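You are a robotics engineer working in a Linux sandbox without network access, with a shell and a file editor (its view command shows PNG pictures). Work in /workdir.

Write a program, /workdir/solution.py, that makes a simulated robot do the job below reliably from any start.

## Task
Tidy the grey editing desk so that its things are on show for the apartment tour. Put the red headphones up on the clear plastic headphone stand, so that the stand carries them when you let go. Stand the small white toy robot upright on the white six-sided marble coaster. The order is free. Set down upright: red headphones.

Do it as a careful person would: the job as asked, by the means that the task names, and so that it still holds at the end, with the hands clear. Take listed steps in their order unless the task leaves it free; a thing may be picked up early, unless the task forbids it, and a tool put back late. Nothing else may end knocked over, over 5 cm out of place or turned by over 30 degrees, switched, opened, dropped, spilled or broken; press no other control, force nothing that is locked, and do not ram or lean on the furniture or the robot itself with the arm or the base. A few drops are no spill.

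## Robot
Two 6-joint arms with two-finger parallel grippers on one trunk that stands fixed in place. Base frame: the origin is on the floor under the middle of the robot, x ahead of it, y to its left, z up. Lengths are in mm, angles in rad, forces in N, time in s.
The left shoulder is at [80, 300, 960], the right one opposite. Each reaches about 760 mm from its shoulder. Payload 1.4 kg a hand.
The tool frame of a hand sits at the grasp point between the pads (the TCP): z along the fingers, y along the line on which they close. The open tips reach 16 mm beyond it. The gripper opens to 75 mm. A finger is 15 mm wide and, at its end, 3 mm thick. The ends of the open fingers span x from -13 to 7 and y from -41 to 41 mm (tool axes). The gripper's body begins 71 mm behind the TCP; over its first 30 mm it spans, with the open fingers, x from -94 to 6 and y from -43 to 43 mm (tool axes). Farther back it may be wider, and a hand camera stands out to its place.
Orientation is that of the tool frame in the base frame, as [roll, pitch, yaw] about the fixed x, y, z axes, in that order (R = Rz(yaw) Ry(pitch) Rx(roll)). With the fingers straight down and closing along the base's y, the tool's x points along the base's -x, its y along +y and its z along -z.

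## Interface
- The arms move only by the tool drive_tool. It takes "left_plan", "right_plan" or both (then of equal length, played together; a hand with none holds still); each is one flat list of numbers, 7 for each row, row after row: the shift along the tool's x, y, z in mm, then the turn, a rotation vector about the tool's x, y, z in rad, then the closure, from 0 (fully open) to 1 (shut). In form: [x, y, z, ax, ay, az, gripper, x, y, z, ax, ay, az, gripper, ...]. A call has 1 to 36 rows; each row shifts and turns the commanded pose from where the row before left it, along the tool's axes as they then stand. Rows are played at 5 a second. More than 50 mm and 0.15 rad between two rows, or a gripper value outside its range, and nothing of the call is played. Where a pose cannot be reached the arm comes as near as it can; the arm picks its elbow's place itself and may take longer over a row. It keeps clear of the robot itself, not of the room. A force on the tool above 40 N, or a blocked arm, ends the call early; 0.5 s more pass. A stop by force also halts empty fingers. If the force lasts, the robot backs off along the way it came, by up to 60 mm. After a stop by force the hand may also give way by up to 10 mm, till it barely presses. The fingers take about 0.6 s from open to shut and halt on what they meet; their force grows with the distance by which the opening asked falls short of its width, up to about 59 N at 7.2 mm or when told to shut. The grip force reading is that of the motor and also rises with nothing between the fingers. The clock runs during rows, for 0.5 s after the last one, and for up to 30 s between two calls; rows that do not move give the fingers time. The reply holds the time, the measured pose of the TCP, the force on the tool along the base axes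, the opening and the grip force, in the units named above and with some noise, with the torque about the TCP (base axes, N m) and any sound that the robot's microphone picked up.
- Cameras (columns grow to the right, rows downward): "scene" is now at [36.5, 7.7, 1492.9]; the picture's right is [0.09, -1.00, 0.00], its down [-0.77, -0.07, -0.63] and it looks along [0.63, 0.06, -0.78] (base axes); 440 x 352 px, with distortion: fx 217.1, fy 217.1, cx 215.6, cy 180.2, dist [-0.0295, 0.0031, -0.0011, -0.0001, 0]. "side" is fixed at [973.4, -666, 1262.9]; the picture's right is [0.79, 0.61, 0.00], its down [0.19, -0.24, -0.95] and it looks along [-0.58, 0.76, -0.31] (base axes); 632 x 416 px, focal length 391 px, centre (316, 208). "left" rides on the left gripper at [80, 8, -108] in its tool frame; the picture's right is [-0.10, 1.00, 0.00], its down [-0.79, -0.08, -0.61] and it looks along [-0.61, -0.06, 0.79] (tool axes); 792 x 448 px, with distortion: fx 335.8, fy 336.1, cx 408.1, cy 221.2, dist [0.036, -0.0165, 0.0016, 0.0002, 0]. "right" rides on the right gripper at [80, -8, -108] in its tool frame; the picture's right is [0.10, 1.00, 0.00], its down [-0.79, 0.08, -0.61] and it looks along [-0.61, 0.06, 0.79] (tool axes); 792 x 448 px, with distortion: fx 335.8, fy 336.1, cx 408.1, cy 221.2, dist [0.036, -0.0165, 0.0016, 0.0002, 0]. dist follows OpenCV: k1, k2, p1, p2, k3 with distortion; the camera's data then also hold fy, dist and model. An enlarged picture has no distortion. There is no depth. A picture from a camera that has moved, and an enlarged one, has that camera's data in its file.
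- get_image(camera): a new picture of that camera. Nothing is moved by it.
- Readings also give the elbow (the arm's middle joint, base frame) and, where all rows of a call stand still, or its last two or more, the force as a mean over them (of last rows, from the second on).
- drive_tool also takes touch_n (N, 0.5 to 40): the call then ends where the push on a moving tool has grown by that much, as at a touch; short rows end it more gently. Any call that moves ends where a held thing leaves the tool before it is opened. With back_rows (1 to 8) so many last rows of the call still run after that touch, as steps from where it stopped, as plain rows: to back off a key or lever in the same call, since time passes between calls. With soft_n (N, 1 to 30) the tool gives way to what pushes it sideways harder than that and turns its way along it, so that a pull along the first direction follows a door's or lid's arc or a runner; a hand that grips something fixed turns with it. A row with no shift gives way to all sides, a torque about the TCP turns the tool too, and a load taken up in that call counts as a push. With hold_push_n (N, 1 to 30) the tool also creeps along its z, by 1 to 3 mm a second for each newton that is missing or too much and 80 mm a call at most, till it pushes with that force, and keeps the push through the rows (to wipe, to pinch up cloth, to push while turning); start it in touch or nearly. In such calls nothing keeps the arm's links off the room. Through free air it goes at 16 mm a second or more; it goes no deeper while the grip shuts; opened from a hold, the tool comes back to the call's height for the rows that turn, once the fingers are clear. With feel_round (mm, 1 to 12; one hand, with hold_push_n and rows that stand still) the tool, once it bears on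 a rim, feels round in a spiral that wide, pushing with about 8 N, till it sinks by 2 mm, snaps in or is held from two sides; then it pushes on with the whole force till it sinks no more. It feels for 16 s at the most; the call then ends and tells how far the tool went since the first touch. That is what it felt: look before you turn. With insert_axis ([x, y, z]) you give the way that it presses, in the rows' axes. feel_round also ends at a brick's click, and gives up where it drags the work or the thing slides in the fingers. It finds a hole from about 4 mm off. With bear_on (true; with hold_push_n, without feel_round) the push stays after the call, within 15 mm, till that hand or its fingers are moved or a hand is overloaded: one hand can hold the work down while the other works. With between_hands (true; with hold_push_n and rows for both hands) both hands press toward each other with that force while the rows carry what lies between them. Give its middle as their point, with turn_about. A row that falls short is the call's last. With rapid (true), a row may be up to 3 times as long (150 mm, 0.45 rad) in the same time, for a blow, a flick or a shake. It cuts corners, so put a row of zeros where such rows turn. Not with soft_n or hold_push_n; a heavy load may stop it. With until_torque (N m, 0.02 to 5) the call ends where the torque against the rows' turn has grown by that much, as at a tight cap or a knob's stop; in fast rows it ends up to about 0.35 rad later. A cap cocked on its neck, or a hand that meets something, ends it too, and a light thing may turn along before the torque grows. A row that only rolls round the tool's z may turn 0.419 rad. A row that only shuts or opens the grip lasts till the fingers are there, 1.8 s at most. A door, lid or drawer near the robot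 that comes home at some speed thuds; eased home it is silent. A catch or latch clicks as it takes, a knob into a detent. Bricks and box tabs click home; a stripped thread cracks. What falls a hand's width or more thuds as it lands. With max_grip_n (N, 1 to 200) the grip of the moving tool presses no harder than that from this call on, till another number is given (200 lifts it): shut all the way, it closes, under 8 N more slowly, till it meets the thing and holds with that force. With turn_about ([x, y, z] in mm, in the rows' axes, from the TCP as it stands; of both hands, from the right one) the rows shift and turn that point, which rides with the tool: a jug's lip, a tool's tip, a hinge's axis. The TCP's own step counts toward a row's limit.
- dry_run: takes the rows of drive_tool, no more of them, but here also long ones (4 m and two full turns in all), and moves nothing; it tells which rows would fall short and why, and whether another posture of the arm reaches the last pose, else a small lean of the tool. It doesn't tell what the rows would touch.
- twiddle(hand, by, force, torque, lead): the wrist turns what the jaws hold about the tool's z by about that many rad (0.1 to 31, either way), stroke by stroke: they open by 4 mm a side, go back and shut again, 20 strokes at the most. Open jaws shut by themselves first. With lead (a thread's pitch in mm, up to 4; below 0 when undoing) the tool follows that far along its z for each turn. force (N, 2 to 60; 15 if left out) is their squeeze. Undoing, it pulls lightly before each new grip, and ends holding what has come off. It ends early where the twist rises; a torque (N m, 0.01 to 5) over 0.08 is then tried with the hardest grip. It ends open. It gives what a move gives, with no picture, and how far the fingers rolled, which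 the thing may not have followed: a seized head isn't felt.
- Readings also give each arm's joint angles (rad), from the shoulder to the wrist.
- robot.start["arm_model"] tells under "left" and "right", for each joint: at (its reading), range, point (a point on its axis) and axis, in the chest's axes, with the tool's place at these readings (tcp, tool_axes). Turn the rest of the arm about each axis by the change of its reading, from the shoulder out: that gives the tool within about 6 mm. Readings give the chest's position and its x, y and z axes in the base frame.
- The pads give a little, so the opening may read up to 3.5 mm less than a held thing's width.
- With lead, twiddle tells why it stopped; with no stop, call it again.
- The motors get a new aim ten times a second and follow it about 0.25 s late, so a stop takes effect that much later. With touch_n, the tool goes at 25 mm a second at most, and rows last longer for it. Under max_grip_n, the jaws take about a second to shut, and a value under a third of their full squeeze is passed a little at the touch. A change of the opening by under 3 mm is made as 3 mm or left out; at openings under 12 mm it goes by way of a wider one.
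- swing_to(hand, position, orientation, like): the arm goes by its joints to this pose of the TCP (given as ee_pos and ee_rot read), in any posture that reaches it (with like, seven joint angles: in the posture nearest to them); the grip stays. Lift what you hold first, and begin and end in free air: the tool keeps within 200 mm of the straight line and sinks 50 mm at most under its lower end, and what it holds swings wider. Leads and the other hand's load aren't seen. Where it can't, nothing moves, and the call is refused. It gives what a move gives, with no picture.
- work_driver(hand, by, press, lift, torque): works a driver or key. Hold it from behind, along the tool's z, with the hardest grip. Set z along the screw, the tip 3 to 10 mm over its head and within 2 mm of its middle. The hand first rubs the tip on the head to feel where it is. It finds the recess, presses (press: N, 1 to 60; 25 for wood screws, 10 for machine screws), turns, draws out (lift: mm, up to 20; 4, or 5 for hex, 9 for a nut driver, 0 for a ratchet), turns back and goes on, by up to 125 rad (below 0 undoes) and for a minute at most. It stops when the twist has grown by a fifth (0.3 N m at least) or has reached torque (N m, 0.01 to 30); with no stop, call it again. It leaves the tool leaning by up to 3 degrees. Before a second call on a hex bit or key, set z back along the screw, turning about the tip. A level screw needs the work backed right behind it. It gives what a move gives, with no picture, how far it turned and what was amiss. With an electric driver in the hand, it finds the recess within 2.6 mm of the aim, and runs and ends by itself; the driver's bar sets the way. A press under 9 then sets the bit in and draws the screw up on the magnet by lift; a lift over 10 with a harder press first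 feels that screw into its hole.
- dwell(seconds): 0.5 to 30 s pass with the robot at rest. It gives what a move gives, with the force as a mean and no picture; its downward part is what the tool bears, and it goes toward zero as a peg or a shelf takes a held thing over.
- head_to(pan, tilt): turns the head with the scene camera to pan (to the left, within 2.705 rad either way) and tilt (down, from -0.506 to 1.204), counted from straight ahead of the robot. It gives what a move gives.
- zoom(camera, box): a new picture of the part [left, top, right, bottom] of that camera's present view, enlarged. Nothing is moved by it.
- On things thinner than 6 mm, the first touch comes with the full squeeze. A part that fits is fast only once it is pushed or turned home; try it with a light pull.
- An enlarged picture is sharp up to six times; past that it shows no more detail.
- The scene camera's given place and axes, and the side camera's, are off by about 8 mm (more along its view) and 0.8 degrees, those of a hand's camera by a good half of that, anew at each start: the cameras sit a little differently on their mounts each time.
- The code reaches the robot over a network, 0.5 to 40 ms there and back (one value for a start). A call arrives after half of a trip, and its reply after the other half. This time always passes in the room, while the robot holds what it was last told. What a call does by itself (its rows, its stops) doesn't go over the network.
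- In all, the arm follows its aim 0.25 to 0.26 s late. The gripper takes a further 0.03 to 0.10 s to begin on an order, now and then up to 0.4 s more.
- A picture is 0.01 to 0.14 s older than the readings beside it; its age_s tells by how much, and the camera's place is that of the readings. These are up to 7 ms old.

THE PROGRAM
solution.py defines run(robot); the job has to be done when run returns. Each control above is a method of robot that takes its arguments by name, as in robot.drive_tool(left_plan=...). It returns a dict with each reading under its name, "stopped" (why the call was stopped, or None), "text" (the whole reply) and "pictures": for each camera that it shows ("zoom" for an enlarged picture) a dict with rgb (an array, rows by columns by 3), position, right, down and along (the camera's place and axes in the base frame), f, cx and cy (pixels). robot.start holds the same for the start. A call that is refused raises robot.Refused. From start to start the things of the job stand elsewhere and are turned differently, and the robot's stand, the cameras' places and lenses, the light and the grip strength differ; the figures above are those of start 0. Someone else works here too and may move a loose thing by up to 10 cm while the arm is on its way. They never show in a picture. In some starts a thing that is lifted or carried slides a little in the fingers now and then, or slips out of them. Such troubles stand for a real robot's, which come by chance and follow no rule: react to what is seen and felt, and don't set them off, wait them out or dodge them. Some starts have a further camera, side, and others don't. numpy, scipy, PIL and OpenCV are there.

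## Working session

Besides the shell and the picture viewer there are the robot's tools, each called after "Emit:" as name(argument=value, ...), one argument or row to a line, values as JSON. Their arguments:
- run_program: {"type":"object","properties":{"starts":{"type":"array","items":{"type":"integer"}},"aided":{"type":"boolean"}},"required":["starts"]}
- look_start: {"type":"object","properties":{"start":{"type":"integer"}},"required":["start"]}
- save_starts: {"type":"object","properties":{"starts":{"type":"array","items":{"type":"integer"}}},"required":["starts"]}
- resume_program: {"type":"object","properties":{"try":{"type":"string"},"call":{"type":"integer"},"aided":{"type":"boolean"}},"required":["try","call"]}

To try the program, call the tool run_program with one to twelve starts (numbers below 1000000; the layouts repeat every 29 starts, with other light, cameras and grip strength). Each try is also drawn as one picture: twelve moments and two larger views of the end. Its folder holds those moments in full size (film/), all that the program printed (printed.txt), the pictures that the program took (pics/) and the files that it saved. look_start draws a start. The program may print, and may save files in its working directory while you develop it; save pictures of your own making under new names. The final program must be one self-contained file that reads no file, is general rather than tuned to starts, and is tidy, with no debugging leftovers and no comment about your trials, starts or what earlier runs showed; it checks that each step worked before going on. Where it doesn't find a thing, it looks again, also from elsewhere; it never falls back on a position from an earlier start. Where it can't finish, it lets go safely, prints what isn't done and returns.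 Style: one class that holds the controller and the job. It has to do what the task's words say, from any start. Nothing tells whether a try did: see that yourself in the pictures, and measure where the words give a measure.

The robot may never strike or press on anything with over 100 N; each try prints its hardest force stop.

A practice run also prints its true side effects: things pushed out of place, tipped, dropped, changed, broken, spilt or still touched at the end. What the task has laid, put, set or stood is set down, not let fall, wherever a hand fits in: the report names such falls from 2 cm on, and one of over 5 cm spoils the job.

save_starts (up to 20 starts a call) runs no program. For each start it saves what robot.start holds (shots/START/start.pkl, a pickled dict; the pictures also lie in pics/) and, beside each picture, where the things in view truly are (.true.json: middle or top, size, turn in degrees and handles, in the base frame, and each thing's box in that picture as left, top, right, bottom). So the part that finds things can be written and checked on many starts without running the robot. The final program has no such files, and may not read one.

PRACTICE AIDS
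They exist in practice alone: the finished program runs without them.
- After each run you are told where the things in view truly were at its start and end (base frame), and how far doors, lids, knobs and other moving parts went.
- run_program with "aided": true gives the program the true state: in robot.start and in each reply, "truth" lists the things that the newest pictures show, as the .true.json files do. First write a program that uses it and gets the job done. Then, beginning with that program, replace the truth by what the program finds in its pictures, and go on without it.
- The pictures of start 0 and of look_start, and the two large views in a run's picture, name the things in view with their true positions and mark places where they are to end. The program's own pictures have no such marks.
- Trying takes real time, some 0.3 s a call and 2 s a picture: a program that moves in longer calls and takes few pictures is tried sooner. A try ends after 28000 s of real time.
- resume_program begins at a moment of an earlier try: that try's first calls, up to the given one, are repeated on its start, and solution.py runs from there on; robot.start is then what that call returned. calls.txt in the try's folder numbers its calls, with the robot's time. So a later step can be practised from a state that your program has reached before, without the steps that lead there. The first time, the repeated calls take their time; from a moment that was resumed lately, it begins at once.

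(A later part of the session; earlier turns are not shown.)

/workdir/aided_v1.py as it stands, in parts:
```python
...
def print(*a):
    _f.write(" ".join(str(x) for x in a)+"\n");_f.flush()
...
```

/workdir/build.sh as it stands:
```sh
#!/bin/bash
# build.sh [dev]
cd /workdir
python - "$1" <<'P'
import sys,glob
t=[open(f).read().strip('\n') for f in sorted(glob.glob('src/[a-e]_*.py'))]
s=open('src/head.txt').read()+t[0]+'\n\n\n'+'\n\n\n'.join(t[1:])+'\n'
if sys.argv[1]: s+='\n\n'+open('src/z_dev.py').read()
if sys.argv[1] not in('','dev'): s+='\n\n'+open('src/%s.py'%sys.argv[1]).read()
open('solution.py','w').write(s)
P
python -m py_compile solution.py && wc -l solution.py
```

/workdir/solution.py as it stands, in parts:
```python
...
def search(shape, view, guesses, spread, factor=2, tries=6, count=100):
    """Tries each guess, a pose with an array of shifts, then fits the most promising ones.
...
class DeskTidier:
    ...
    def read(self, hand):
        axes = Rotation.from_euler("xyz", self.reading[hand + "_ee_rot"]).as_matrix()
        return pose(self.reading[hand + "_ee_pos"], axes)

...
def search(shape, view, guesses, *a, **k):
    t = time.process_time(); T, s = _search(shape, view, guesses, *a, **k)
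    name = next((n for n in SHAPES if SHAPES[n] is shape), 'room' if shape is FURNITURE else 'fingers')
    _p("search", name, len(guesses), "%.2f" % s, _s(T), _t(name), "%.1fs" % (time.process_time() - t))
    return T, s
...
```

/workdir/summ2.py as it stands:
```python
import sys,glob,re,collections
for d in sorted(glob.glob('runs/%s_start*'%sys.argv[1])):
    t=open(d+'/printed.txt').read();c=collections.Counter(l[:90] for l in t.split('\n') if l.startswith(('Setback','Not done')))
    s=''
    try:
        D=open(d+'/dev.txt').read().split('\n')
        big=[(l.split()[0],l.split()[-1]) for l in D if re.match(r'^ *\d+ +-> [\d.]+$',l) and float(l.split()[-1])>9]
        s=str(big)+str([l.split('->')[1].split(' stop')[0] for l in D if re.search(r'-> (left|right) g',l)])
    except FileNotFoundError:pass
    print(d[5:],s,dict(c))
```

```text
truly, parts that move: left monitor screen turns from -2 (shut) to 18 (open) degrees: -0 at the start, -0 to -0 on the way, -0 at the end; right desk drawer slides from 0 (shut) to 180 (open) mm: 0 at the start, 0 to 0 on the way, 0 at the end; left desk drawer slides from 0 (shut) to 300 (open) mm: 0 at the start, 0 to 0 on the way, 0 at the end; right monitor screen turns from -2 (shut) to 18 (open) degrees: -0 at the start, -0.1 to -0 on the way, -0.1 at the end; left white drawer slides from 0 (shut) to 180 (open) mm: 0 at the start, 0 to 0 on the way, 0 at the end; printer power button slides from 0 (shut) to 2 (open) mm: -0 at the start, -0 to -0 on the way, -0 at the end; left monitor power button slides from 0 (shut) to 2 (open) mm: -0 at the start, -0 to -0 on the way, -0 at the end; right white drawer slides from 0 (shut) to 180 (open) mm: 0 at the start, 0 to 0 on the way, 0 at the end
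Done: the headphones on the stand.
Done: the toy on the coaster.
calls 97 cpu 24

start 420: the program ran to its end; ended at 101 s after 103 calls; force stops 0; side effects: none; picture: runs/030_start420/film.png
truly, at the start (base frame, mm): red headphones middle [425.0, 28.0, 794.0], turned 45.0 degrees; headphone stand middle [618.0, -242.0, 880.0], turned -24.0 degrees; toy robot middle [674.0, 172.0, 917.0], turned -93.0 degrees; marble coaster middle [673.0, -92.0, 765.0], turned -12.0 degrees; wide video plug middle [273.0, 416.0, 764.0], turned -148.0 degrees; charging cable middle [580.0, 306.0, 763.0]; left monitor middle [356.0, 580.0, 935.0], turned -26.0 degrees; memory stick middle [208.0, 530.0, 864.0], turned -41.0 degrees; left monitor screen middle [347.0, 563.0, 1080.0], turned to -0.0 degrees (shut -2.0, open 18.0); right desk drawer middle [560.0, -45.0, 683.0], slid to 0.0 (shut 0.0, open 180.0); right monitor middle [744.0, 192.0, 935.0], turned -66.0 degrees; left desk drawer middle [104.0, 411.0, 683.0], slid to 0.0 (shut 0.0, open 300.0); right monitor screen middle [726.0, 186.0, 1080.0], turned to -0.0 degrees (shut -2.0, open 18.0); left white drawer middle [192.0, 637.0, 792.0], slid to 0.0 (shut 0.0, open 180.0); card reader middle [192.0, 656.0, 868.0], turned -57.0 degrees; printer power button middle [794.0, -391.0, 777.0], slid to -0.0 (shut 0.0, open 2.0)
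truly, at the end (base frame, mm): red headphones middle [615.0, -241.0, 904.0], turned 92.0 degrees; headphone stand middle [618.0, -242.0, 880.0], turned -24.0 degrees; toy robot middle [669.0, -87.0, 819.0], turned -131.0 degrees; marble coaster middle [673.0, -92.0, 765.0], turned -12.0 degrees; wide video plug middle [273.0, 416.0, 764.0], turned -148.0 degrees; left monitor screen middle [347.0, 563.0, 1080.0], turned to -0.0 degrees (shut -2.0, open 18.0); memory stick middle [208.0, 530.0, 864.0], turned -41.0 degrees; left monitor middle [356.0, 580.0, 935.0], turned -26.0 degrees; charging cable middle [580.0, 306.0, 763.0]; card reader middle [192.0, 656.0, 868.0], turned -57.0 degrees; left white drawer middle [192.0, 637.0, 792.0], slid to 0.0 (shut 0.0, open 180.0); plug adapter middle [122.0, 631.0, 863.0], turned -20.0 degrees; right monitor screen middle [726.0, 186.0, 1080.0], turned to -0.1 degrees (shut -2.0, open 18.0); right desk drawer middle [560.0, -45.0, 683.0], slid to 0.0 (shut 0.0, open 180.0)
truly, parts that move: left monitor screen turns from -2 (shut) to 18 (open) degrees: -0 at the start, -0 to -0 on the way, -0 at the end; right desk drawer slides from 0 (shut) to 180 (open) mm: 0 at the start, 0 to 0 on the way, 0 at the end; left desk drawer slides from 0 (shut) to 300 (open) mm: 0 at the start, 0 to 0 on the way, 0 at the end; right monitor screen turns from -2 (shut) to 18 (open) degrees: -0 at the start, -0.1 to -0 on the way, -0.1 at the end; left white drawer slides from 0 (shut) to 180 (open) mm: 0 at the start, 0 to 0 on the way, 0 at the end; printer power button slides from 0 (shut) to 2 (open) mm: -0 at the start, -0 to -0 on the way, -0 at the end; left monitor power button slides from 0 (shut) to 2 (open) mm: -0 at the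 start, -0 to -0 on the way, -0 at the end; right white drawer slides from 0 (shut) to 180 (open) mm: 0 at the start, 0 to 0 on the way, 0 at the end
Done: the headphones on the stand.
Done: the toy on the coaster.
calls 103 cpu 20

start 421: the program ran to its end; ended at 102 s after 99 calls; force stops 0; side effects: none; picture: runs/030_start421/film.png
truly, at the start (base frame, mm): red headphones middle [460.0, 63.0, 794.0], turned 45.0 degrees; headphone stand middle [733.0, -235.0, 880.0], turned 45.0 degrees; toy robot middle [709.0, 207.0, 917.0], turned -93.0 degrees; marble coaster middle [652.0, -95.0, 765.0], turned -134.0 degrees; video cable middle [426.0, 469.0, 763.0]; wide video plug middle [308.0, 451.0, 764.0], turned -148.0 degrees; charging cable middle [616.0, 341.0, 763.0]; memory stick middle [244.0, 565.0, 864.0], turned -41.0 degrees; left monitor middle [392.0, 615.0, 935.0], turned -26.0 degrees; left monitor screen middle [383.0, 599.0, 1080.0], turned to -0.0 degrees (shut -2.0, open 18.0); left desk drawer middle [139.0, 447.0, 683.0], slid to 0.0 (shut 0.0, open 300.0); right monitor middle [779.0, 228.0, 935.0], turned -66.0 degrees; right desk drawer middle [595.0, -9.0, 683.0], slid to 0.0 (shut 0.0, open 180.0); left white drawer middle [228.0, 672.0, 792.0], slid to 0.0 (shut 0.0, open 180.0); right monitor screen middle [762.0, 221.0, 1080.0], turned to -0.0 degrees (shut -2.0, open 18.0); card reader middle [228.0, 692.0, 868.0], turned -57.0 degrees
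truly, at the end (base frame, mm): red headphones middle [733.0, -236.0, 905.0], turned 87.0 degrees; headphone stand middle [733.0, -235.0, 880.0], turned 45.0 degrees; toy robot middle [651.0, -92.0, 819.0], turned -132.0 degrees; marble coaster middle [652.0, -95.0, 765.0], turned -134.0 degrees; wide video plug middle [308.0, 451.0, 764.0], turned -148.0 degrees; video cable middle [426.0, 469.0, 763.0]; memory stick middle [244.0, 565.0, 864.0], turned -41.0 degrees; left monitor screen middle [383.0, 599.0, 1080.0], turned to -0.0 degrees (shut -2.0, open 18.0); left monitor middle [392.0, 615.0, 935.0], turned -26.0 degrees; charging cable middle [616.0, 341.0, 763.0]; left desk drawer middle [139.0, 447.0, 683.0], slid to 0.0 (shut 0.0, open 300.0); left white drawer middle [228.0, 672.0, 792.0], slid to 0.0 (shut 0.0, open 180.0)
truly, parts that move: left monitor screen turns from -2 (shut) to 18 (open) degrees: -0 at the start, -0 to -0 on the way, -0 at the end; left desk drawer slides from 0 (shut) to 300 (open) mm: 0 at the start, 0 to 0 on the way, 0 at the end; right desk drawer slides from 0 (shut) to 180 (open) mm: 0 at the start, 0 to 0 on the way, 0 at the end; left white drawer slides from 0 (shut) to 180 (open) mm: 0 at the start, 0 to 0 on the way, 0 at the end; right monitor screen turns from -2 (shut) to 18 (open) degrees: -0 at the start, -0.1 to -0 on the way, -0.1 at the end; printer print button slides from 0 (shut) to 2 (open) mm: -0 at the start, -0 to -0 on the way, -0 at the end; left monitor power button slides from 0 (shut) to 2 (open) mm: -0 at the start, -0 to -0 on the way, -0 at the end; right white drawer slides from 0 (shut) to 180 (open) mm: 0 at the start, 0 to 0 on the way, 0 at the end
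Done: the headphones on the stand.
Done: the toy on the coaster.
calls 99 cpu 23

start 422: the program ran to its end; ended at 112 s after 102 calls; force stops 0; side effects: none; picture: runs/030_start422/film.png
truly, at the start (base frame, mm): red headphones middle [425.0, 28.0, 794.0], turned 45.0 degrees; headphone stand middle [754.0, -190.0, 880.0], turned 141.0 degrees; toy robot middle [674.0, 172.0, 917.0], turned -93.0 degrees; marble coaster middle [626.0, -66.0, 765.0], turned -58.0 degrees; wide video plug middle [273.0, 416.0, 764.0], turned -148.0 degrees; left monitor middle [356.0, 580.0, 935.0], turned -26.0 degrees; left monitor screen middle [347.0, 563.0, 1080.0], turned to -0.0 degrees (shut -2.0, open 18.0); right desk drawer middle [560.0, -45.0, 683.0], slid to 0.0 (shut 0.0, open 180.0); right monitor middle [744.0, 192.0, 935.0], turned -66.0 degrees; right monitor screen middle [726.0, 186.0, 1080.0], turned to -0.0 degrees (shut -2.0, open 18.0); left white drawer middle [192.0, 637.0, 792.0], slid to 0.0 (shut 0.0, open 180.0); card reader middle [192.0, 656.0, 868.0], turned -57.0 degrees; right white drawer middle [759.0, 70.0, 792.0], slid to 0.0 (shut 0.0, open 180.0)
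truly, at the end (base frame, mm): red headphones middle [753.0, -191.0, 905.0], turned 102.0 degrees; headphone stand middle [754.0, -190.0, 880.0], turned 141.0 degrees; toy robot middle [627.0, -67.0, 819.0], turned -131.0 degrees; marble coaster middle [626.0, -66.0, 765.0], turned -58.0 degrees; wide video plug middle [273.0, 416.0, 764.0], turned -148.0 degrees; left monitor screen middle [347.0, 563.0, 1080.0], turned to -0.0 degrees (shut -2.0, open 18.0); memory stick middle [208.0, 530.0, 864.0], turned -41.0 degrees; left monitor middle [356.0, 580.0, 935.0], turned -26.0 degrees; charging cable middle [580.0, 306.0, 763.0]; card reader middle [192.0, 656.0, 868.0], turned -57.0 degrees; left white drawer middle [192.0, 637.0, 792.0], slid to 0.0 (shut 0.0, open 180.0); right monitor screen middle [726.0, 186.0, 1080.0], turned to -0.1 degrees (shut -2.0, open 18.0); right desk drawer middle [560.0, -45.0, 683.0], slid to 0.0 (shut 0.0, open 180.0)
truly, parts that move: left monitor screen turns from -2 (shut) to 18 (open) degrees: -0 at the start, -0 to -0 on the way, -0 at the end; right desk drawer slides from 0 (shut) to 180 (open) mm: 0 at the start, 0 to 0 on the way, 0 at the end; right monitor screen turns from -2 (shut) to 18 (open) degrees: -0 at the start, -0.1 to -0 on the way, -0.1 at the end; left white drawer slides from 0 (shut) to 180 (open) mm: 0 at the start, 0 to 0 on the way, 0 at the end; right white drawer slides from 0 (shut) to 180 (open) mm: 0 at the start, 0 to 0 on the way, 0 at the end; left monitor power button slides from 0 (shut) to 2 (open) mm: -0 at the start, -0 to -0 on the way, -0 at the end; right monitor power button slides from 0 (shut) to 2 (open) mm: -0 at the start, -0 to -0 on the way, -0 at the end; printer print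 button slides from 0 (shut) to 2 (open) mm: -0 at the start, -0 to -0 on the way, -0 at the end
Done: the headphones on the stand.
Done: the toy on the coaster.
calls 102 cpu 31

start 423: the program ran to its end; ended at 100 s after 102 calls; force stops 0; side effects: none; picture: runs/030_start423/film.png
truly, at the start (base frame, mm): red headphones middle [460.0, -7.0, 794.0], turned 45.0 degrees; headphone stand middle [754.0, -236.0, 880.0], turned 27.0 degrees; toy robot middle [709.0, 136.0, 917.0], turned -93.0 degrees; marble coaster middle [581.0, -183.0, 765.0], turned 127.0 degrees; video cable middle [426.0, 398.0, 763.0]; wide video plug middle [308.0, 380.0, 764.0], turned -148.0 degrees; left monitor middle [392.0, 544.0, 935.0], turned -26.0 degrees; memory stick middle [244.0, 495.0, 864.0], turned -41.0 degrees; charging cable middle [616.0, 270.0, 763.0]; left monitor screen middle [383.0, 528.0, 1080.0], turned to -0.0 degrees (shut -2.0, open 18.0); left desk drawer middle [139.0, 376.0, 683.0], slid to 0.0 (shut 0.0, open 300.0); left white drawer middle [228.0, 601.0, 792.0], slid to 0.0 (shut 0.0, open 180.0); right desk drawer middle [595.0, -80.0, 683.0], slid to 0.0 (shut 0.0, open 180.0); card reader middle [228.0, 621.0, 868.0], turned -57.0 degrees; right monitor middle [779.0, 157.0, 935.0], turned -66.0 degrees; right monitor screen middle [762.0, 150.0, 1080.0], turned to -0.0 degrees (shut -2.0, open 18.0)
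truly, at the end (base frame, mm): red headphones middle [754.0, -236.0, 904.0], turned 90.0 degrees; headphone stand middle [754.0, -236.0, 880.0], turned 27.0 degrees; toy robot middle [585.0, -186.0, 819.0], turned -143.0 degrees; marble coaster middle [581.0, -183.0, 765.0], turned 127.0 degrees; wide video plug middle [308.0, 380.0, 764.0], turned -148.0 degrees; memory stick middle [244.0, 495.0, 864.0], turned -41.0 degrees; left monitor screen middle [383.0, 528.0, 1080.0], turned to -0.0 degrees (shut -2.0, open 18.0); left monitor middle [392.0, 544.0, 935.0], turned -26.0 degrees; card reader middle [228.0, 621.0, 868.0], turned -57.0 degrees; left white drawer middle [228.0, 601.0, 792.0], slid to 0.0 (shut 0.0, open 180.0); left desk drawer middle [139.0, 376.0, 683.0], slid to 0.0 (shut 0.0, open 300.0); charging cable middle [616.0, 270.0, 763.0]; right desk drawer middle [595.0, -80.0, 683.0], slid to 0.0 (shut 0.0, open 180.0)
truly, parts that move: left monitor screen turns from -2 (shut) to 18 (open) degrees: -0 at the start, -0 to -0 on the way, -0 at the end; left desk drawer slides from 0 (shut) to 300 (open) mm: 0 at the start, 0 to 0 on the way, 0 at the end; left white drawer slides from 0 (shut) to 180 (open) mm: 0 at the start, 0 to 0 on the way, 0 at the end; right desk drawer slides from 0 (shut) to 180 (open) mm: 0 at the start, 0 to 0 on the way, 0 at the end; right monitor screen turns from -2 (shut) to 18 (open) degrees: -0 at the start, -0.1 to -0 on the way, -0.1 at the end; left monitor power button slides from 0 (shut) to 2 (open) mm: -0 at the start, -0 to -0 on the way, -0 at the end; right white drawer slides from 0 (shut) to 180 (open) mm: 0 at the start, 0 to 0 on the way, 0 at the end; right monitor power button slides from 0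 (shut) to 2 (open) mm: -0 at the start, -0 to -0 on the way, -0 at the end
Done: the headphones on the stand.
Done: the toy on the coaster.
calls 102 cpu 19

start 424: the program ran to its end; ended at 207 s after 180 calls; force stops 0; side effects: none; picture: runs/030_start424/film.png
truly, at the start (base frame, mm): red headphones middle [425.0, 28.0, 794.0], turned 45.0 degrees; headphone stand middle [692.0, -216.0, 880.0], turned -22.0 degrees; toy robot middle [674.0, 172.0, 917.0], turned -93.0 degrees; marble coaster middle [588.0, -102.0, 765.0], turned -127.0 degrees; power adapter middle [472.0, 348.0, 771.0], turned 125.0 degrees; video cable middle [390.0, 434.0, 763.0]; wide video plug middle [273.0, 416.0, 764.0], turned -148.0 degrees; left monitor middle [356.0, 580.0, 935.0], turned -26.0 degrees; memory stick middle [208.0, 530.0, 864.0], turned -41.0 degrees; left monitor screen middle [347.0, 563.0, 1080.0], turned to -0.0 degrees (shut -2.0, open 18.0); right desk drawer middle [560.0, -45.0, 683.0], slid to 0.0 (shut 0.0, open 180.0); right monitor middle [744.0, 192.0, 935.0], turned -66.0 degrees; left desk drawer middle [104.0, 411.0, 683.0], slid to 0.0 (shut 0.0, open 300.0); right monitor screen middle [726.0, 186.0, 1080.0], turned to -0.0 degrees (shut -2.0, open 18.0); left white drawer middle [192.0, 637.0, 792.0], slid to 0.0 (shut 0.0, open 180.0); card reader middle [192.0, 656.0, 868.0], turned -57.0 degrees
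truly, at the end (base frame, mm): red headphones middle [684.0, -220.0, 904.0], turned 107.0 degrees; headphone stand middle [692.0, -216.0, 880.0], turned -22.0 degrees; toy robot middle [578.0, -103.0, 819.0], turned -39.0 degrees; marble coaster middle [588.0, -102.0, 765.0], turned -127.0 degrees; wide video plug middle [273.0, 416.0, 764.0], turned -148.0 degrees; video cable middle [390.0, 434.0, 763.0]; power adapter middle [472.0, 348.0, 771.0], turned 125.0 degrees; left monitor screen middle [347.0, 563.0, 1080.0], turned to -0.0 degrees (shut -2.0, open 18.0); memory stick middle [208.0, 530.0, 864.0], turned -41.0 degrees; left monitor middle [356.0, 580.0, 935.0], turned -26.0 degrees; charging cable middle [580.0, 306.0, 763.0]; card reader middle [192.0, 656.0, 868.0], turned -57.0 degrees; left desk drawer middle [104.0, 411.0, 683.0], slid to 0.0 (shut 0.0, open 300.0); left white drawer middle [192.0, 637.0, 792.0], slid to 0.0 (shut 0.0, open 180.0); right monitor screen middle [726.0, 186.0, 1080.0], turned to -0.1 degrees (shut -2.0, open 18.0); right desk drawer middle [560.0, -45.0, 683.0], slid to 0.0 (shut 0.0, open 180.0)
truly, parts that move: left monitor screen turns from -2 (shut) to 18 (open) degrees: -0 at the start, -0 to -0 on the way, -0 at the end; right desk drawer slides from 0 (shut) to 180 (open) mm: 0 at the start, 0 to 0 on the way, 0 at the end; left desk drawer slides from 0 (shut) to 300 (open) mm: 0 at the start, 0 to 0 on the way, 0 at the end; right monitor screen turns from -2 (shut) to 18 (open) degrees: -0 at the start, -0.1 to -0 on the way, -0.1 at the end; left white drawer slides from 0 (shut) to 180 (open) mm: 0 at the start, 0 to 0 on the way, 0 at the end; left monitor power button slides from 0 (shut) to 2 (open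) mm: -0 at the start, -0 to -0 on the way, -0 at the end; right white drawer slides from 0 (shut) to 180 (open) mm: 0 at the start, 0 to 0 on the way, 0 at the end; right monitor power button slides from 0 (shut) to 2 (open) mm: -0 at the start, -0 to -0 on the way, -0 at the end
Setback with the toy: the load slipped out of the fingers.
Done: the headphones on the stand.
Done: the toy on the coaster.
calls 180 cpu 55
```

```bash
cd /workdir && python summ2.py 030 && grep -n -E "XX|-> (left|right) g|^ *[0-9]+ +(put_aside|let_go|survey|pick|lower|hang|set_down)|is_on_base" runs/030_start424/dev.txt | cut -c1-170
```

```text
030_start413 [('25', '14.7')][' right g3', ' left g0'] {}
030_start414 [('78', '18.6')][' right g0', ' left g0'] {}
030_start415 [][' right g3', ' left g2'] {}
030_start416 [('24', '18.5')][' right g3', ' left g2'] {}
030_start417 [('25', '21.3')][' right g3', ' left g2'] {}
030_start418 [('24', '12.8')][' right g3', ' left g2'] {}
030_start419 [('24', '15.8')][' right g3', ' left g0'] {}
030_start420 [][' right g0', ' left g4'] {}
030_start421 [('26', '12.4')][' right g3', ' left g2'] {}
030_start422 [('27', '16.9')][' right g3', ' left g2'] {}
030_start423 [('28', '13.3')][' right g3', ' left g2'] {}
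030_start424 [('28', '34.9'), ('150', '41.9')][' right g10', ' left g2', ' left g138', ' left g32'] {'Setback with the toy: the load slipped out of the fingers.': 1}
1:  0 survey headphones
23: 12 is_on_base headphones
26: 12 -> right g10 stop None
27: 12 pick headphones right 30
89: 36 hang
120: 46   lower 905.5896668396442
134: 55   is_on_base headphones
136: 55 let_go
139: 57 survey headphones
160: 62 is_on_base headphones
162: 62 survey toy
181: 66 is_on_base toy
184: 66 -> left g2 stop None
185: 66 pick toy left 53
215: 80   XX come_down the load slipped out of the fingers
216: 80 XX carry the load slipped out of the fingers
217: 80 survey toy
242: 87 is_on_base toy
245: 87 -> left g138 stop [442.6  38.4 788. ] yaw -104 tilt 90.0
246: 87 pick toy left 46.54363921516253
268: 99 put_aside
292:118   set_down
296:122     lower 788.0000000000001
304:129   let_go
307:131 survey toy
329:136 is_on_base toy
332:136 -> left g32 stop None
333:136 pick toy left 41
394:162 set_down
403:166   lower 819.8579684988981
414:173 is_on_base toy
416:173 let_go
419:175 survey toy
441:180 is_on_base toy
443:180 is_on_base headphones
445:180 is_on_base toy
```

```bash
cd /workdir && ./build.sh && cp -r src src_030 && cp solution.py solution_030_clean.txt && awk 'length>116' solution.py | wc -l; python - <<'P'
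import ast,re
s=open('solution.py').read();t=ast.parse(s)
names=set()
for n in ast.walk(t):
    if isinstance(n,(ast.FunctionDef,ast.ClassDef)):names.add(n.name)
    if isinstance(n,ast.Name) and isinstance(n.ctx,ast.Store):names.add(n.id)
    if isinstance(n,ast.alias):names.add(n.name.split('.')[0])
print('unused',[n for n in names if len(re.findall(r'\b%s\b'%re.escape(n),s))<2])
print('classes',[n.name for n in ast.walk(t) if isinstance(n,ast.ClassDef)])
print([l.strip() for l in s.split('\n') if re.search(r'open\(|pickle|truth|print\(|sleep|import ',l)])
P
grep -n -i -E "trial|debug|start [0-9]|earlier run|layout|TODO" solution.py
```

```text
1440 solution.py
0
unused ['run', 'numpy', '__init__']
classes ['DeskTidier']
['import contextlib', 'import functools', 'import itertools', 'import math', 'import re', 'import cv2', 'import numpy as np', 'from scipy.spatial import ConvexHull', 'from scipy.spatial.transform import Rotation', 'print(f"Setback with the {name}: {setback}.")', 'print(f"{\'Done\' if done[name] else \'Not done\'}: the {name} on the {base}.")']
```

View /workdir/runs/030_start424/film.png

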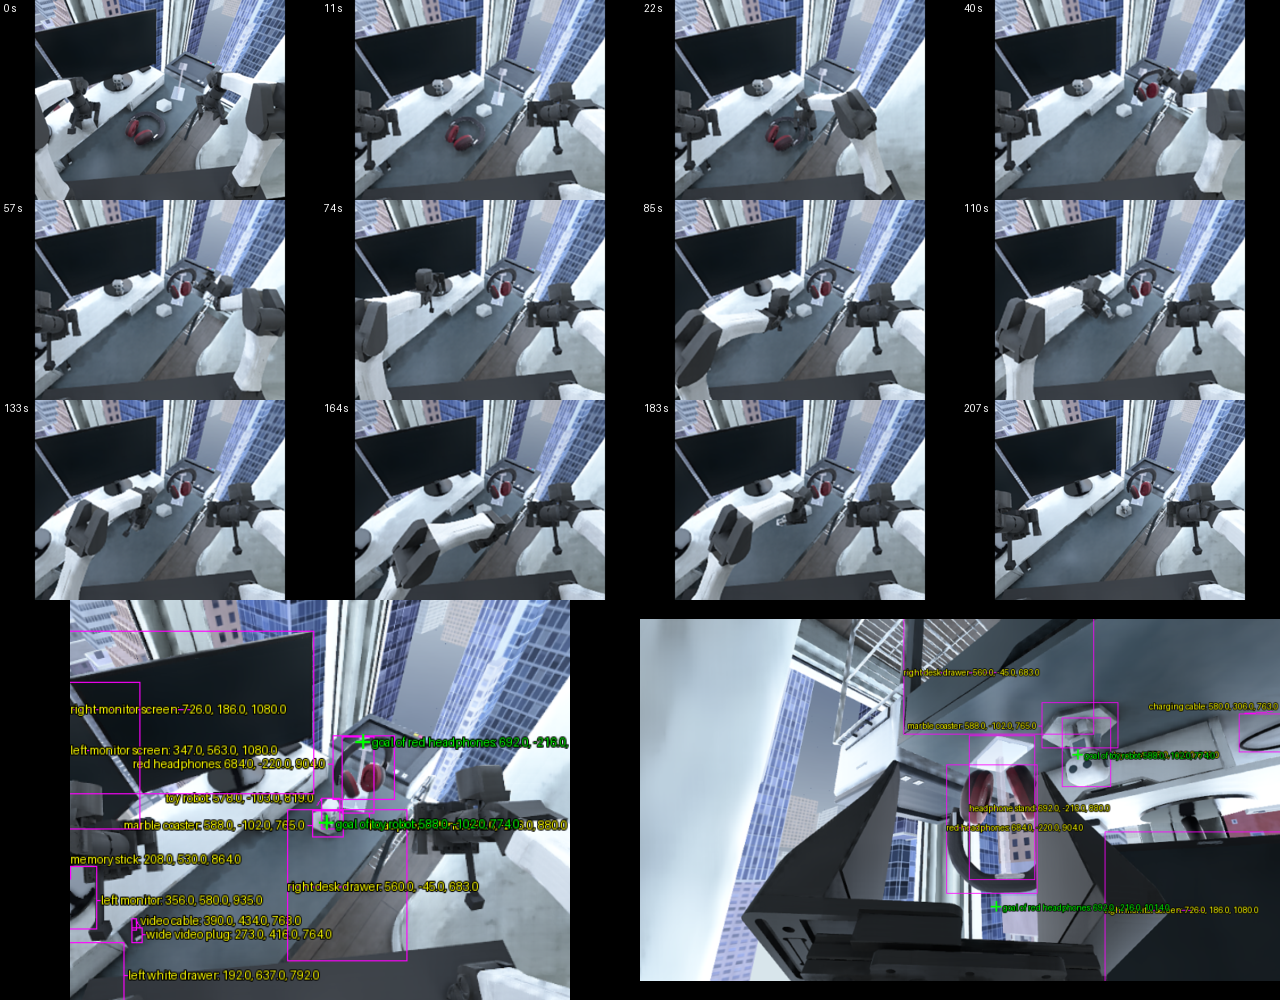

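Emit:
run_program(
  starts=[425,426,427,428,429,7351,20488,61007,133742,408913,650321,987001],
)

```text
start 425: the program ran to its end; ended at 434 s after 394 calls; force stops 0; side effects: none; picture: runs/031_start425/film.png
truly, at the start (base frame, mm): red headphones middle [460.0, -7.0, 794.0], turned 45.0 degrees; headphone stand middle [757.0, -323.0, 880.0], turned 64.0 degrees; toy robot middle [709.0, 136.0, 917.0], turned -93.0 degrees; marble coaster middle [694.0, -150.0, 765.0], turned 177.0 degrees; wide video plug middle [308.0, 380.0, 764.0], turned -148.0 degrees; left monitor middle [392.0, 544.0, 935.0], turned -26.0 degrees; memory stick middle [244.0, 495.0, 864.0], turned -41.0 degrees; charging cable middle [616.0, 270.0, 763.0]; left monitor screen middle [383.0, 528.0, 1080.0], turned to -0.0 degrees (shut -2.0, open 18.0); left desk drawer middle [139.0, 376.0, 683.0], slid to 0.0 (shut 0.0, open 300.0); left white drawer middle [228.0, 601.0, 792.0], slid to 0.0 (shut 0.0, open 180.0); right desk drawer middle [595.0, -80.0, 683.0], slid to 0.0 (shut 0.0, open 180.0); card reader middle [228.0, 621.0, 868.0], turned -57.0 degrees; plug adapter middle [157.0, 595.0, 863.0], turned -20.0 degrees; right monitor middle [779.0, 157.0, 935.0], turned -66.0 degrees; right monitor screen middle [762.0, 150.0, 1080.0], turned to -0.0 degrees (shut -2.0, open 18.0)
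truly, at the end (base frame, mm): red headphones middle [745.0, -319.0, 904.0], turned 76.0 degrees; headphone stand middle [757.0, -323.0, 880.0], turned 64.0 degrees; toy robot middle [691.0, -147.0, 819.0], turned 19.0 degrees; marble coaster middle [694.0, -150.0, 765.0], turned 177.0 degrees; wide video plug middle [308.0, 380.0, 764.0], turned -148.0 degrees; memory stick middle [244.0, 495.0, 864.0], turned -41.0 degrees; left monitor screen middle [383.0, 528.0, 1080.0], turned to -0.0 degrees (shut -2.0, open 18.0); left monitor middle [392.0, 544.0, 935.0], turned -26.0 degrees; card reader middle [228.0, 621.0, 868.0], turned -57.0 degrees; left white drawer middle [228.0, 601.0, 792.0], slid to 0.0 (shut 0.0, open 180.0); left desk drawer middle [139.0, 376.0, 683.0], slid to 0.0 (shut 0.0, open 300.0); charging cable middle [616.0, 270.0, 763.0]; right desk drawer middle [595.0, -80.0, 683.0], slid to 0.0 (shut 0.0, open 180.0)
truly, parts that move: left monitor screen turns from -2 (shut) to 18 (open) degrees: -0 at the start, -0 to -0 on the way, -0 at the end; left desk drawer slides from 0 (shut) to 300 (open) mm: 0 at the start, 0 to 0 on the way, 0 at the end; left white drawer slides from 0 (shut) to 180 (open) mm: 0 at the start, 0 to 0 on the way, 0 at the end; right desk drawer slides from 0 (shut) to 180 (open) mm: 0 at the start, 0 to 0 on the way, 0 at the end; right monitor screen turns from -2 (shut) to 18 (open) degrees: -0 at the start, -0.1 to -0 on the way, -0.1 at the end; left monitor power button slides from 0 (shut) to 2 (open) mm: -0 at the start, -0 to -0 on the way, -0 at the end; right white drawer slides from 0 (shut) to 180 (open) mm: 0 at the start, 0 to 0 on the way, 0 at the end; right monitor power button slides from 0 (shut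) to 2 (open) mm: -0 at the start, -0 to -0 on the way, -0 at the end
Setback with the toy: the toy can't be put there with this grip.
Setback with the toy: the toy can't be put there with this grip.
Setback with the toy: the toy can't be put there with this grip.
Setback with the headphones: the load slipped out of the fingers.
Setback with the toy: the load slipped out of the fingers.
Setback with the toy: the load slipped out of the fingers.
Done: the headphones on the stand.
Done: the toy on the coaster.

start 426: the program ran to its end; ended at 123 s after 127 calls; force stops 0; side effects: none; picture: runs/031_start426/film.png
truly, at the start (base frame, mm): red headphones middle [460.0, -7.0, 794.0], turned 45.0 degrees; headphone stand middle [797.0, -272.0, 880.0], turned -171.0 degrees; toy robot middle [709.0, 136.0, 917.0], turned -93.0 degrees; marble coaster middle [640.0, -185.0, 765.0], turned 124.0 degrees; wide video plug middle [308.0, 380.0, 764.0], turned -148.0 degrees; left monitor middle [392.0, 544.0, 935.0], turned -26.0 degrees; memory stick middle [244.0, 495.0, 864.0], turned -41.0 degrees; charging cable middle [616.0, 270.0, 763.0]; left monitor screen middle [383.0, 528.0, 1080.0], turned to -0.0 degrees (shut -2.0, open 18.0); left desk drawer middle [139.0, 376.0, 683.0], slid to 0.0 (shut 0.0, open 300.0); left white drawer middle [228.0, 601.0, 792.0], slid to 0.0 (shut 0.0, open 180.0); right desk drawer middle [595.0, -80.0, 683.0], slid to 0.0 (shut 0.0, open 180.0); card reader middle [228.0, 621.0, 868.0], turned -57.0 degrees; plug adapter middle [157.0, 595.0, 863.0], turned -20.0 degrees; right monitor middle [779.0, 157.0, 935.0], turned -66.0 degrees; right monitor screen middle [762.0, 150.0, 1080.0], turned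 to -0.0 degrees (shut -2.0, open 18.0)
truly, at the end (base frame, mm): red headphones middle [794.0, -273.0, 904.0], turned 80.0 degrees; headphone stand middle [797.0, -272.0, 880.0], turned -171.0 degrees; toy robot middle [633.0, -177.0, 819.0], turned -140.0 degrees; marble coaster middle [640.0, -185.0, 765.0], turned 124.0 degrees; memory stick middle [244.0, 495.0, 864.0], turned -41.0 degrees; wide video plug middle [308.0, 380.0, 764.0], turned -148.0 degrees; left monitor screen middle [383.0, 528.0, 1080.0], turned to -0.0 degrees (shut -2.0, open 18.0); left monitor middle [392.0, 544.0, 935.0], turned -26.0 degrees; card reader middle [228.0, 621.0, 868.0], turned -57.0 degrees; left white drawer middle [228.0, 601.0, 792.0], slid to 0.0 (shut 0.0, open 180.0); left desk drawer middle [139.0, 376.0, 683.0], slid to 0.0 (shut 0.0, open 300.0); charging cable middle [616.0, 270.0, 763.0]; right desk drawer middle [595.0, -80.0, 683.0], slid to 0.0 (shut 0.0, open 180.0)
truly, parts that move: left monitor screen turns from -2 (shut) to 18 (open) degrees: -0 at the start, -0 to -0 on the way, -0 at the end; left desk drawer slides from 0 (shut) to 300 (open) mm: 0 at the start, 0 to 0 on the way, 0 at the end; left white drawer slides from 0 (shut) to 180 (open) mm: 0 at the start, 0 to 0 on the way, 0 at the end; right desk drawer slides from 0 (shut) to 180 (open) mm: 0 at the start, 0 to 0 on the way, 0 at the end; right monitor screen turns from -2 (shut) to 18 (open) degrees: -0 at the start, -0.1 to -0 on the way, -0.1 at the end; left monitor power button slides from 0 (shut) to 2 (open) mm: -0 at the start, -0 to -0 on the way, -0 at the end; right white drawer slides from 0 (shut) to 180 (open) mm: 0 at the start, 0 to 0 on the way, 0 at the end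; right monitor power button slides from 0 (shut) to 2 (open) mm: -0 at the start, -0 to -0 on the way, -0 at the end
Setback with the headphones: the load slipped out of the fingers.
Done: the headphones on the stand.
Done: the toy on the coaster.

start 427: the program ran to its end; ended at 101 s after 101 calls; force stops 0; side effects: none; picture: runs/031_start427/film.png
truly, at the start (base frame, mm): red headphones middle [460.0, -7.0, 794.0], turned 45.0 degrees; headphone stand middle [717.0, -287.0, 880.0], turned 172.0 degrees; toy robot middle [709.0, 136.0, 917.0], turned -93.0 degrees; marble coaster middle [581.0, -151.0, 765.0], turned -107.0 degrees; wide video plug middle [378.0, 397.0, 764.0], turned 144.0 degrees; video cable middle [426.0, 398.0, 763.0]; power adapter middle [507.0, 313.0, 771.0], turned 125.0 degrees; wide video plug middle [308.0, 380.0, 764.0], turned -148.0 degrees; left monitor middle [392.0, 544.0, 935.0], turned -26.0 degrees; memory stick middle [244.0, 495.0, 864.0], turned -41.0 degrees; charging cable middle [616.0, 270.0, 763.0]; left monitor screen middle [383.0, 528.0, 1080.0], turned to -0.0 degrees (shut -2.0, open 18.0); left desk drawer middle [139.0, 376.0, 683.0], slid to 0.0 (shut 0.0, open 300.0); left white drawer middle [228.0, 601.0, 792.0], slid to 0.0 (shut 0.0, open 180.0); right desk drawer middle [595.0, -80.0, 683.0], slid to 0.0 (shut 0.0, open 180.0); card reader middle [228.0, 621.0, 868.0], turned -57.0 degrees
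truly, at the end (base frame, mm): red headphones middle [717.0, -289.0, 904.0], turned 83.0 degrees; headphone stand middle [717.0, -287.0, 880.0], turned 172.0 degrees; toy robot middle [588.0, -151.0, 819.0], turned -141.0 degrees; marble coaster middle [581.0, -151.0, 765.0], turned -107.0 degrees; wide video plug middle [308.0, 380.0, 764.0], turned -148.0 degrees; memory stick middle [244.0, 495.0, 864.0], turned -41.0 degrees; wide video plug middle [378.0, 397.0, 764.0], turned 144.0 degrees; left monitor screen middle [383.0, 528.0, 1080.0], turned to -0.0 degrees (shut -2.0, open 18.0); video cable middle [426.0, 398.0, 763.0]; left monitor middle [392.0, 544.0, 935.0], turned -26.0 degrees; power adapter middle [507.0, 313.0, 771.0], turned 125.0 degrees; card reader middle [228.0, 621.0, 868.0], turned -57.0 degrees; plug adapter middle [157.0, 595.0, 863.0], turned -20.0 degrees; left white drawer middle [228.0, 601.0, 792.0], slid to 0.0 (shut 0.0, open 180.0); left desk drawer middle [139.0, 376.0, 683.0], slid to 0.0 (shut 0.0, open 300.0); charging cable middle [616.0, 270.0, 763.0]
truly, parts that move: left monitor screen turns from -2 (shut) to 18 (open) degrees: -0 at the start, -0 to -0 on the way, -0 at the end; left desk drawer slides from 0 (shut) to 300 (open) mm: 0 at the start, 0 to 0 on the way, 0 at the end; left white drawer slides from 0 (shut) to 180 (open) mm: 0 at the start, 0 to 0 on the way, 0 at the end; right desk drawer slides from 0 (shut) to 180 (open) mm: 0 at the start, 0 to 0 on the way, 0 at the end; left monitor power button slides from 0 (shut) to 2 (open) mm: -0 at the start, -0 to -0 on the way, -0 at the end; right monitor power button slides from 0 (shut) to 2 (open) mm: -0 at the start, -0 to -0 on the way, -0 at the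 end; printer print button slides from 0 (shut) to 2 (open) mm: -0 at the start, -0 to -0 on the way, -0 at the end; printer power button slides from 0 (shut) to 2 (open) mm: -0 at the start, -0 to -0 on the way, -0 at the end
Done: the headphones on the stand.
Done: the toy on the coaster.

start 428: the program ran to its end; ended at 99 s after 102 calls; force stops 0; side effects: none; picture: runs/031_start428/film.png
truly, at the start (base frame, mm): red headphones middle [495.0, 28.0, 794.0], turned 45.0 degrees; headphone stand middle [742.0, -312.0, 880.0], turned -89.0 degrees; toy robot middle [745.0, 172.0, 917.0], turned -93.0 degrees; marble coaster middle [670.0, -122.0, 765.0], turned -74.0 degrees; wide video plug middle [344.0, 416.0, 764.0], turned -148.0 degrees; video cable middle [461.0, 434.0, 763.0]; charging cable middle [651.0, 306.0, 763.0]; left monitor middle [427.0, 580.0, 935.0], turned -26.0 degrees; left desk drawer middle [175.0, 411.0, 683.0], slid to 0.0 (shut 0.0, open 300.0); left monitor screen middle [418.0, 563.0, 1080.0], turned to -0.0 degrees (shut -2.0, open 18.0); left white drawer middle [263.0, 637.0, 792.0], slid to 0.0 (shut 0.0, open 180.0); card reader middle [263.0, 656.0, 868.0], turned -57.0 degrees; right desk drawer middle [631.0, -45.0, 683.0], slid to 0.0 (shut 0.0, open 180.0); right monitor middle [815.0, 192.0, 935.0], turned -66.0 degrees
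truly, at the end (base frame, mm): red headphones middle [740.0, -312.0, 904.0], turned 87.0 degrees; headphone stand middle [742.0, -312.0, 880.0], turned -89.0 degrees; toy robot middle [664.0, -119.0, 819.0], turned -140.0 degrees; marble coaster middle [670.0, -122.0, 765.0], turned -74.0 degrees; wide video plug middle [344.0, 416.0, 764.0], turned -148.0 degrees; memory stick middle [279.0, 530.0, 864.0], turned -41.0 degrees; left monitor screen middle [418.0, 563.0, 1080.0], turned to -0.0 degrees (shut -2.0, open 18.0); left monitor middle [427.0, 580.0, 935.0], turned -26.0 degrees; left desk drawer middle [175.0, 411.0, 683.0], slid to 0.0 (shut 0.0, open 300.0); card reader middle [263.0, 656.0, 868.0], turned -57.0 degrees; left white drawer middle [263.0, 637.0, 792.0], slid to 0.0 (shut 0.0, open 180.0); charging cable middle [651.0, 306.0, 763.0]
truly, parts that move: left desk drawer slides from 0 (shut) to 300 (open) mm: 0 at the start, 0 to 0 on the way, 0 at the end; left monitor screen turns from -2 (shut) to 18 (open) degrees: -0 at the start, -0 to -0 on the way, -0 at the end; left white drawer slides from 0 (shut) to 180 (open) mm: 0 at the start, 0 to 0 on the way, 0 at the end; right desk drawer slides from 0 (shut) to 180 (open) mm: 0 at the start, 0 to 0 on the way, 0 at the end; left monitor power button slides from 0 (shut) to 2 (open) mm: -0 at the start, -0 to -0 on the way, -0 at the end; right white drawer slides from 0 (shut) to 180 (open) mm: 0 at the start, 0 to 0 on the way, 0 at the end; right monitor power button slides from 0 (shut) to 2 (open) mm: -0 at the start, -0 to -0 on the way, -0 at the end; printer print button slides from 0 (shut) to 2 (open) mm: -0 at the start, -0 to -0 on the way, -0 at the end
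Done: the headphones on the stand.
Done: the toy on the coaster.

start 429: the program ran to its end; ended at 132 s after 134 calls; force stops 0; side effects: none; picture: runs/031_start429/film.png
truly, at the start (base frame, mm): red headphones middle [460.0, 63.0, 794.0], turned 45.0 degrees; headphone stand middle [720.0, -284.0, 880.0], turned 45.0 degrees; toy robot middle [709.0, 207.0, 917.0], turned -93.0 degrees; marble coaster middle [676.0, -27.0, 765.0], turned 159.0 degrees; video cable middle [426.0, 469.0, 763.0]; wide video plug middle [308.0, 451.0, 764.0], turned -148.0 degrees; memory stick middle [244.0, 565.0, 864.0], turned -41.0 degrees; left monitor middle [392.0, 615.0, 935.0], turned -26.0 degrees; left monitor screen middle [383.0, 599.0, 1080.0], turned to -0.0 degrees (shut -2.0, open 18.0); left desk drawer middle [139.0, 447.0, 683.0], slid to 0.0 (shut 0.0, open 300.0); right monitor middle [779.0, 228.0, 935.0], turned -66.0 degrees; right desk drawer middle [595.0, -9.0, 683.0], slid to 0.0 (shut 0.0, open 180.0); right monitor screen middle [762.0, 221.0, 1080.0], turned to -0.0 degrees (shut -2.0, open 18.0); left white drawer middle [228.0, 672.0, 792.0], slid to 0.0 (shut 0.0, open 180.0); card reader middle [228.0, 692.0, 868.0], turned -57.0 degrees; plug adapter middle [157.0, 666.0, 863.0], turned -20.0 degrees
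truly, at the end (base frame, mm): red headphones middle [720.0, -284.0, 905.0], turned 85.0 degrees; headphone stand middle [720.0, -284.0, 880.0], turned 45.0 degrees; toy robot middle [677.0, -25.0, 819.0], turned -119.0 degrees; marble coaster middle [676.0, -27.0, 765.0], turned 159.0 degrees; wide video plug middle [308.0, 451.0, 764.0], turned -148.0 degrees; memory stick middle [244.0, 565.0, 864.0], turned -41.0 degrees; left monitor screen middle [383.0, 599.0, 1080.0], turned to -0.0 degrees (shut -2.0, open 18.0); left monitor middle [392.0, 615.0, 935.0], turned -26.0 degrees; charging cable middle [616.0, 341.0, 763.0]; left desk drawer middle [139.0, 447.0, 683.0], slid to 0.0 (shut 0.0, open 300.0); card reader middle [228.0, 692.0, 868.0], turned -57.0 degrees; left white drawer middle [228.0, 672.0, 792.0], slid to 0.0 (shut 0.0, open 180.0)
truly, parts that move: left monitor screen turns from -2 (shut) to 18 (open) degrees: -0 at the start, -0 to -0 on the way, -0 at the end; left desk drawer slides from 0 (shut) to 300 (open) mm: 0 at the start, 0 to 0 on the way, 0 at the end; right desk drawer slides from 0 (shut) to 180 (open) mm: 0 at the start, 0 to 0 on the way, 0 at the end; right monitor screen turns from -2 (shut) to 18 (open) degrees: -0 at the start, -0.1 to -0 on the way, -0.1 at the end; left white drawer slides from 0 (shut) to 180 (open) mm: 0 at the start, 0 to 0 on the way, 0 at the end; left monitor power button slides from 0 (shut) to 2 (open) mm: -0 at the start, -0 to -0 on the way, -0 at the end; right white drawer slides from 0 (shut) to 180 (open) mm: 0 at the start, 0 to 0 on the way, 0 at the end; right monitor power button slides from 0 (shut) to 2 (open) mm: -0 at the start, -0 to -0 on the way, -0 at the end
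Setback with the headphones: the headphones can't be put there with this grip.
Setback with the headphones: the headphones can't be put there with this grip.
Done: the headphones on the stand.
Done: the toy on the coaster.

start 7351: the program ran to its end; ended at 97 s after 102 calls; force stops 0; side effects: none; picture: runs/031_start7351/film.png
truly, at the start (base frame, mm): red headphones middle [425.0, 28.0, 794.0], turned 45.0 degrees; headphone stand middle [618.0, -242.0, 880.0], turned -24.0 degrees; toy robot middle [674.0, 172.0, 917.0], turned -93.0 degrees; marble coaster middle [673.0, -92.0, 765.0], turned -12.0 degrees; wide video plug middle [273.0, 416.0, 764.0], turned -148.0 degrees; left monitor middle [356.0, 580.0, 935.0], turned -26.0 degrees; memory stick middle [208.0, 530.0, 864.0], turned -41.0 degrees; left monitor screen middle [347.0, 563.0, 1080.0], turned to -0.0 degrees (shut -2.0, open 18.0); right desk drawer middle [560.0, -45.0, 683.0], slid to 0.0 (shut 0.0, open 180.0); right monitor middle [744.0, 192.0, 935.0], turned -66.0 degrees; right monitor screen middle [726.0, 186.0, 1080.0], turned to -0.0 degrees (shut -2.0, open 18.0); left white drawer middle [192.0, 637.0, 792.0], slid to 0.0 (shut 0.0, open 180.0); card reader middle [192.0, 656.0, 868.0], turned -57.0 degrees; right white drawer middle [759.0, 70.0, 792.0], slid to 0.0 (shut 0.0, open 180.0)
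truly, at the end (base frame, mm): red headphones middle [618.0, -242.0, 904.0], turned 91.0 degrees; headphone stand middle [618.0, -242.0, 880.0], turned -24.0 degrees; toy robot middle [666.0, -83.0, 819.0], turned -131.0 degrees; marble coaster middle [673.0, -92.0, 765.0], turned -12.0 degrees; wide video plug middle [273.0, 416.0, 764.0], turned -148.0 degrees; left monitor screen middle [347.0, 563.0, 1080.0], turned to -0.0 degrees (shut -2.0, open 18.0); memory stick middle [208.0, 530.0, 864.0], turned -41.0 degrees; left monitor middle [356.0, 580.0, 935.0], turned -26.0 degrees; charging cable middle [580.0, 306.0, 763.0]; card reader middle [192.0, 656.0, 868.0], turned -57.0 degrees; left white drawer middle [192.0, 637.0, 792.0], slid to 0.0 (shut 0.0, open 180.0); right monitor screen middle [726.0, 186.0, 1080.0], turned to -0.1 degrees (shut -2.0, open 18.0); right desk drawer middle [560.0, -45.0, 683.0], slid to 0.0 (shut 0.0, open 180.0); right monitor middle [744.0, 192.0, 935.0], turned -66.0 degrees
truly, parts that move: left monitor screen turns from -2 (shut) to 18 (open) degrees: -0 at the start, -0 to -0 on the way, -0 at the end; right desk drawer slides from 0 (shut) to 180 (open) mm: 0 at the start, 0 to 0 on the way, 0 at the end; right monitor screen turns from -2 (shut) to 18 (open) degrees: -0 at the start, -0.1 to -0 on the way, -0.1 at the end; left white drawer slides from 0 (shut) to 180 (open) mm: 0 at the start, 0 to 0 on the way, 0 at the end; right white drawer slides from 0 (shut) to 180 (open) mm: 0 at the start, 0 to 0 on the way, 0 at the end; left monitor power button slides from 0 (shut) to 2 (open) mm: -0 at the start, -0 to -0 on the way, -0 at the end; right monitor power button slides from 0 (shut) to 2 (open) mm: -0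 at the start, -0 to -0 on the way, -0 at the end; printer print button slides from 0 (shut) to 2 (open) mm: -0 at the start, -0 to -0 on the way, -0 at the end
Done: the headphones on the stand.
Done: the toy on the coaster.

start 20488: the program ran to its end; ended at 97 s after 101 calls; force stops 0; side effects: none; picture: runs/031_start20488/film.png
truly, at the start (base frame, mm): red headphones middle [425.0, 28.0, 794.0], turned 45.0 degrees; headphone stand middle [618.0, -242.0, 880.0], turned -24.0 degrees; toy robot middle [674.0, 172.0, 917.0], turned -93.0 degrees; marble coaster middle [673.0, -92.0, 765.0], turned -12.0 degrees; wide video plug middle [273.0, 416.0, 764.0], turned -148.0 degrees; charging cable middle [580.0, 306.0, 763.0]; left monitor middle [356.0, 580.0, 935.0], turned -26.0 degrees; memory stick middle [208.0, 530.0, 864.0], turned -41.0 degrees; left monitor screen middle [347.0, 563.0, 1080.0], turned to -0.0 degrees (shut -2.0, open 18.0); right desk drawer middle [560.0, -45.0, 683.0], slid to 0.0 (shut 0.0, open 180.0); right monitor middle [744.0, 192.0, 935.0], turned -66.0 degrees; left desk drawer middle [104.0, 411.0, 683.0], slid to 0.0 (shut 0.0, open 300.0); right monitor screen middle [726.0, 186.0, 1080.0], turned to -0.0 degrees (shut -2.0, open 18.0); left white drawer middle [192.0, 637.0, 792.0], slid to 0.0 (shut 0.0, open 180.0); card reader middle [192.0, 656.0, 868.0], turned -57.0 degrees; printer power button middle [794.0, -391.0, 777.0], slid to -0.0 (shut 0.0, open 2.0)
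truly, at the end (base frame, mm): red headphones middle [617.0, -242.0, 904.0], turned 90.0 degrees; headphone stand middle [618.0, -242.0, 880.0], turned -24.0 degrees; toy robot middle [678.0, -91.0, 819.0], turned -132.0 degrees; marble coaster middle [673.0, -92.0, 765.0], turned -12.0 degrees; wide video plug middle [273.0, 416.0, 764.0], turned -148.0 degrees; left monitor screen middle [347.0, 563.0, 1080.0], turned to -0.0 degrees (shut -2.0, open 18.0); memory stick middle [208.0, 530.0, 864.0], turned -41.0 degrees; left monitor middle [356.0, 580.0, 935.0], turned -26.0 degrees; charging cable middle [580.0, 306.0, 763.0]; card reader middle [192.0, 656.0, 868.0], turned -57.0 degrees; left white drawer middle [192.0, 637.0, 792.0], slid to 0.0 (shut 0.0, open 180.0); right monitor screen middle [726.0, 186.0, 1080.0], turned to -0.1 degrees (shut -2.0, open 18.0); right desk drawer middle [560.0, -45.0, 683.0], slid to 0.0 (shut 0.0, open 180.0); right monitor middle [744.0, 192.0, 935.0], turned -66.0 degrees
truly, parts that move: left monitor screen turns from -2 (shut) to 18 (open) degrees: -0 at the start, -0 to -0 on the way, -0 at the end; right desk drawer slides from 0 (shut) to 180 (open) mm: 0 at the start, 0 to 0 on the way, 0 at the end; left desk drawer slides from 0 (shut) to 300 (open) mm: 0 at the start, 0 to 0 on the way, 0 at the end; right monitor screen turns from -2 (shut) to 18 (open) degrees: -0 at the start, -0.1 to -0 on the way, -0.1 at the end; left white drawer slides from 0 (shut) to 180 (open) mm: 0 at the start, 0 to 0 on the way, 0 at the end; printer power button slides from 0 (shut) to 2 (open) mm: -0 at the start, -0 to -0 on the way, -0 at the end; left monitor power button slides from 0 (shut) to 2 (open) mm: -0 at the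 start, -0 to -0 on the way, -0 at the end; right white drawer slides from 0 (shut) to 180 (open) mm: 0 at the start, 0 to 0 on the way, 0 at the end
Done: the headphones on the stand.
Done: the toy on the coaster.

start 61007: the program ran to its end; ended at 103 s after 102 calls; force stops 0; side effects: none; picture: runs/031_start61007/film.png
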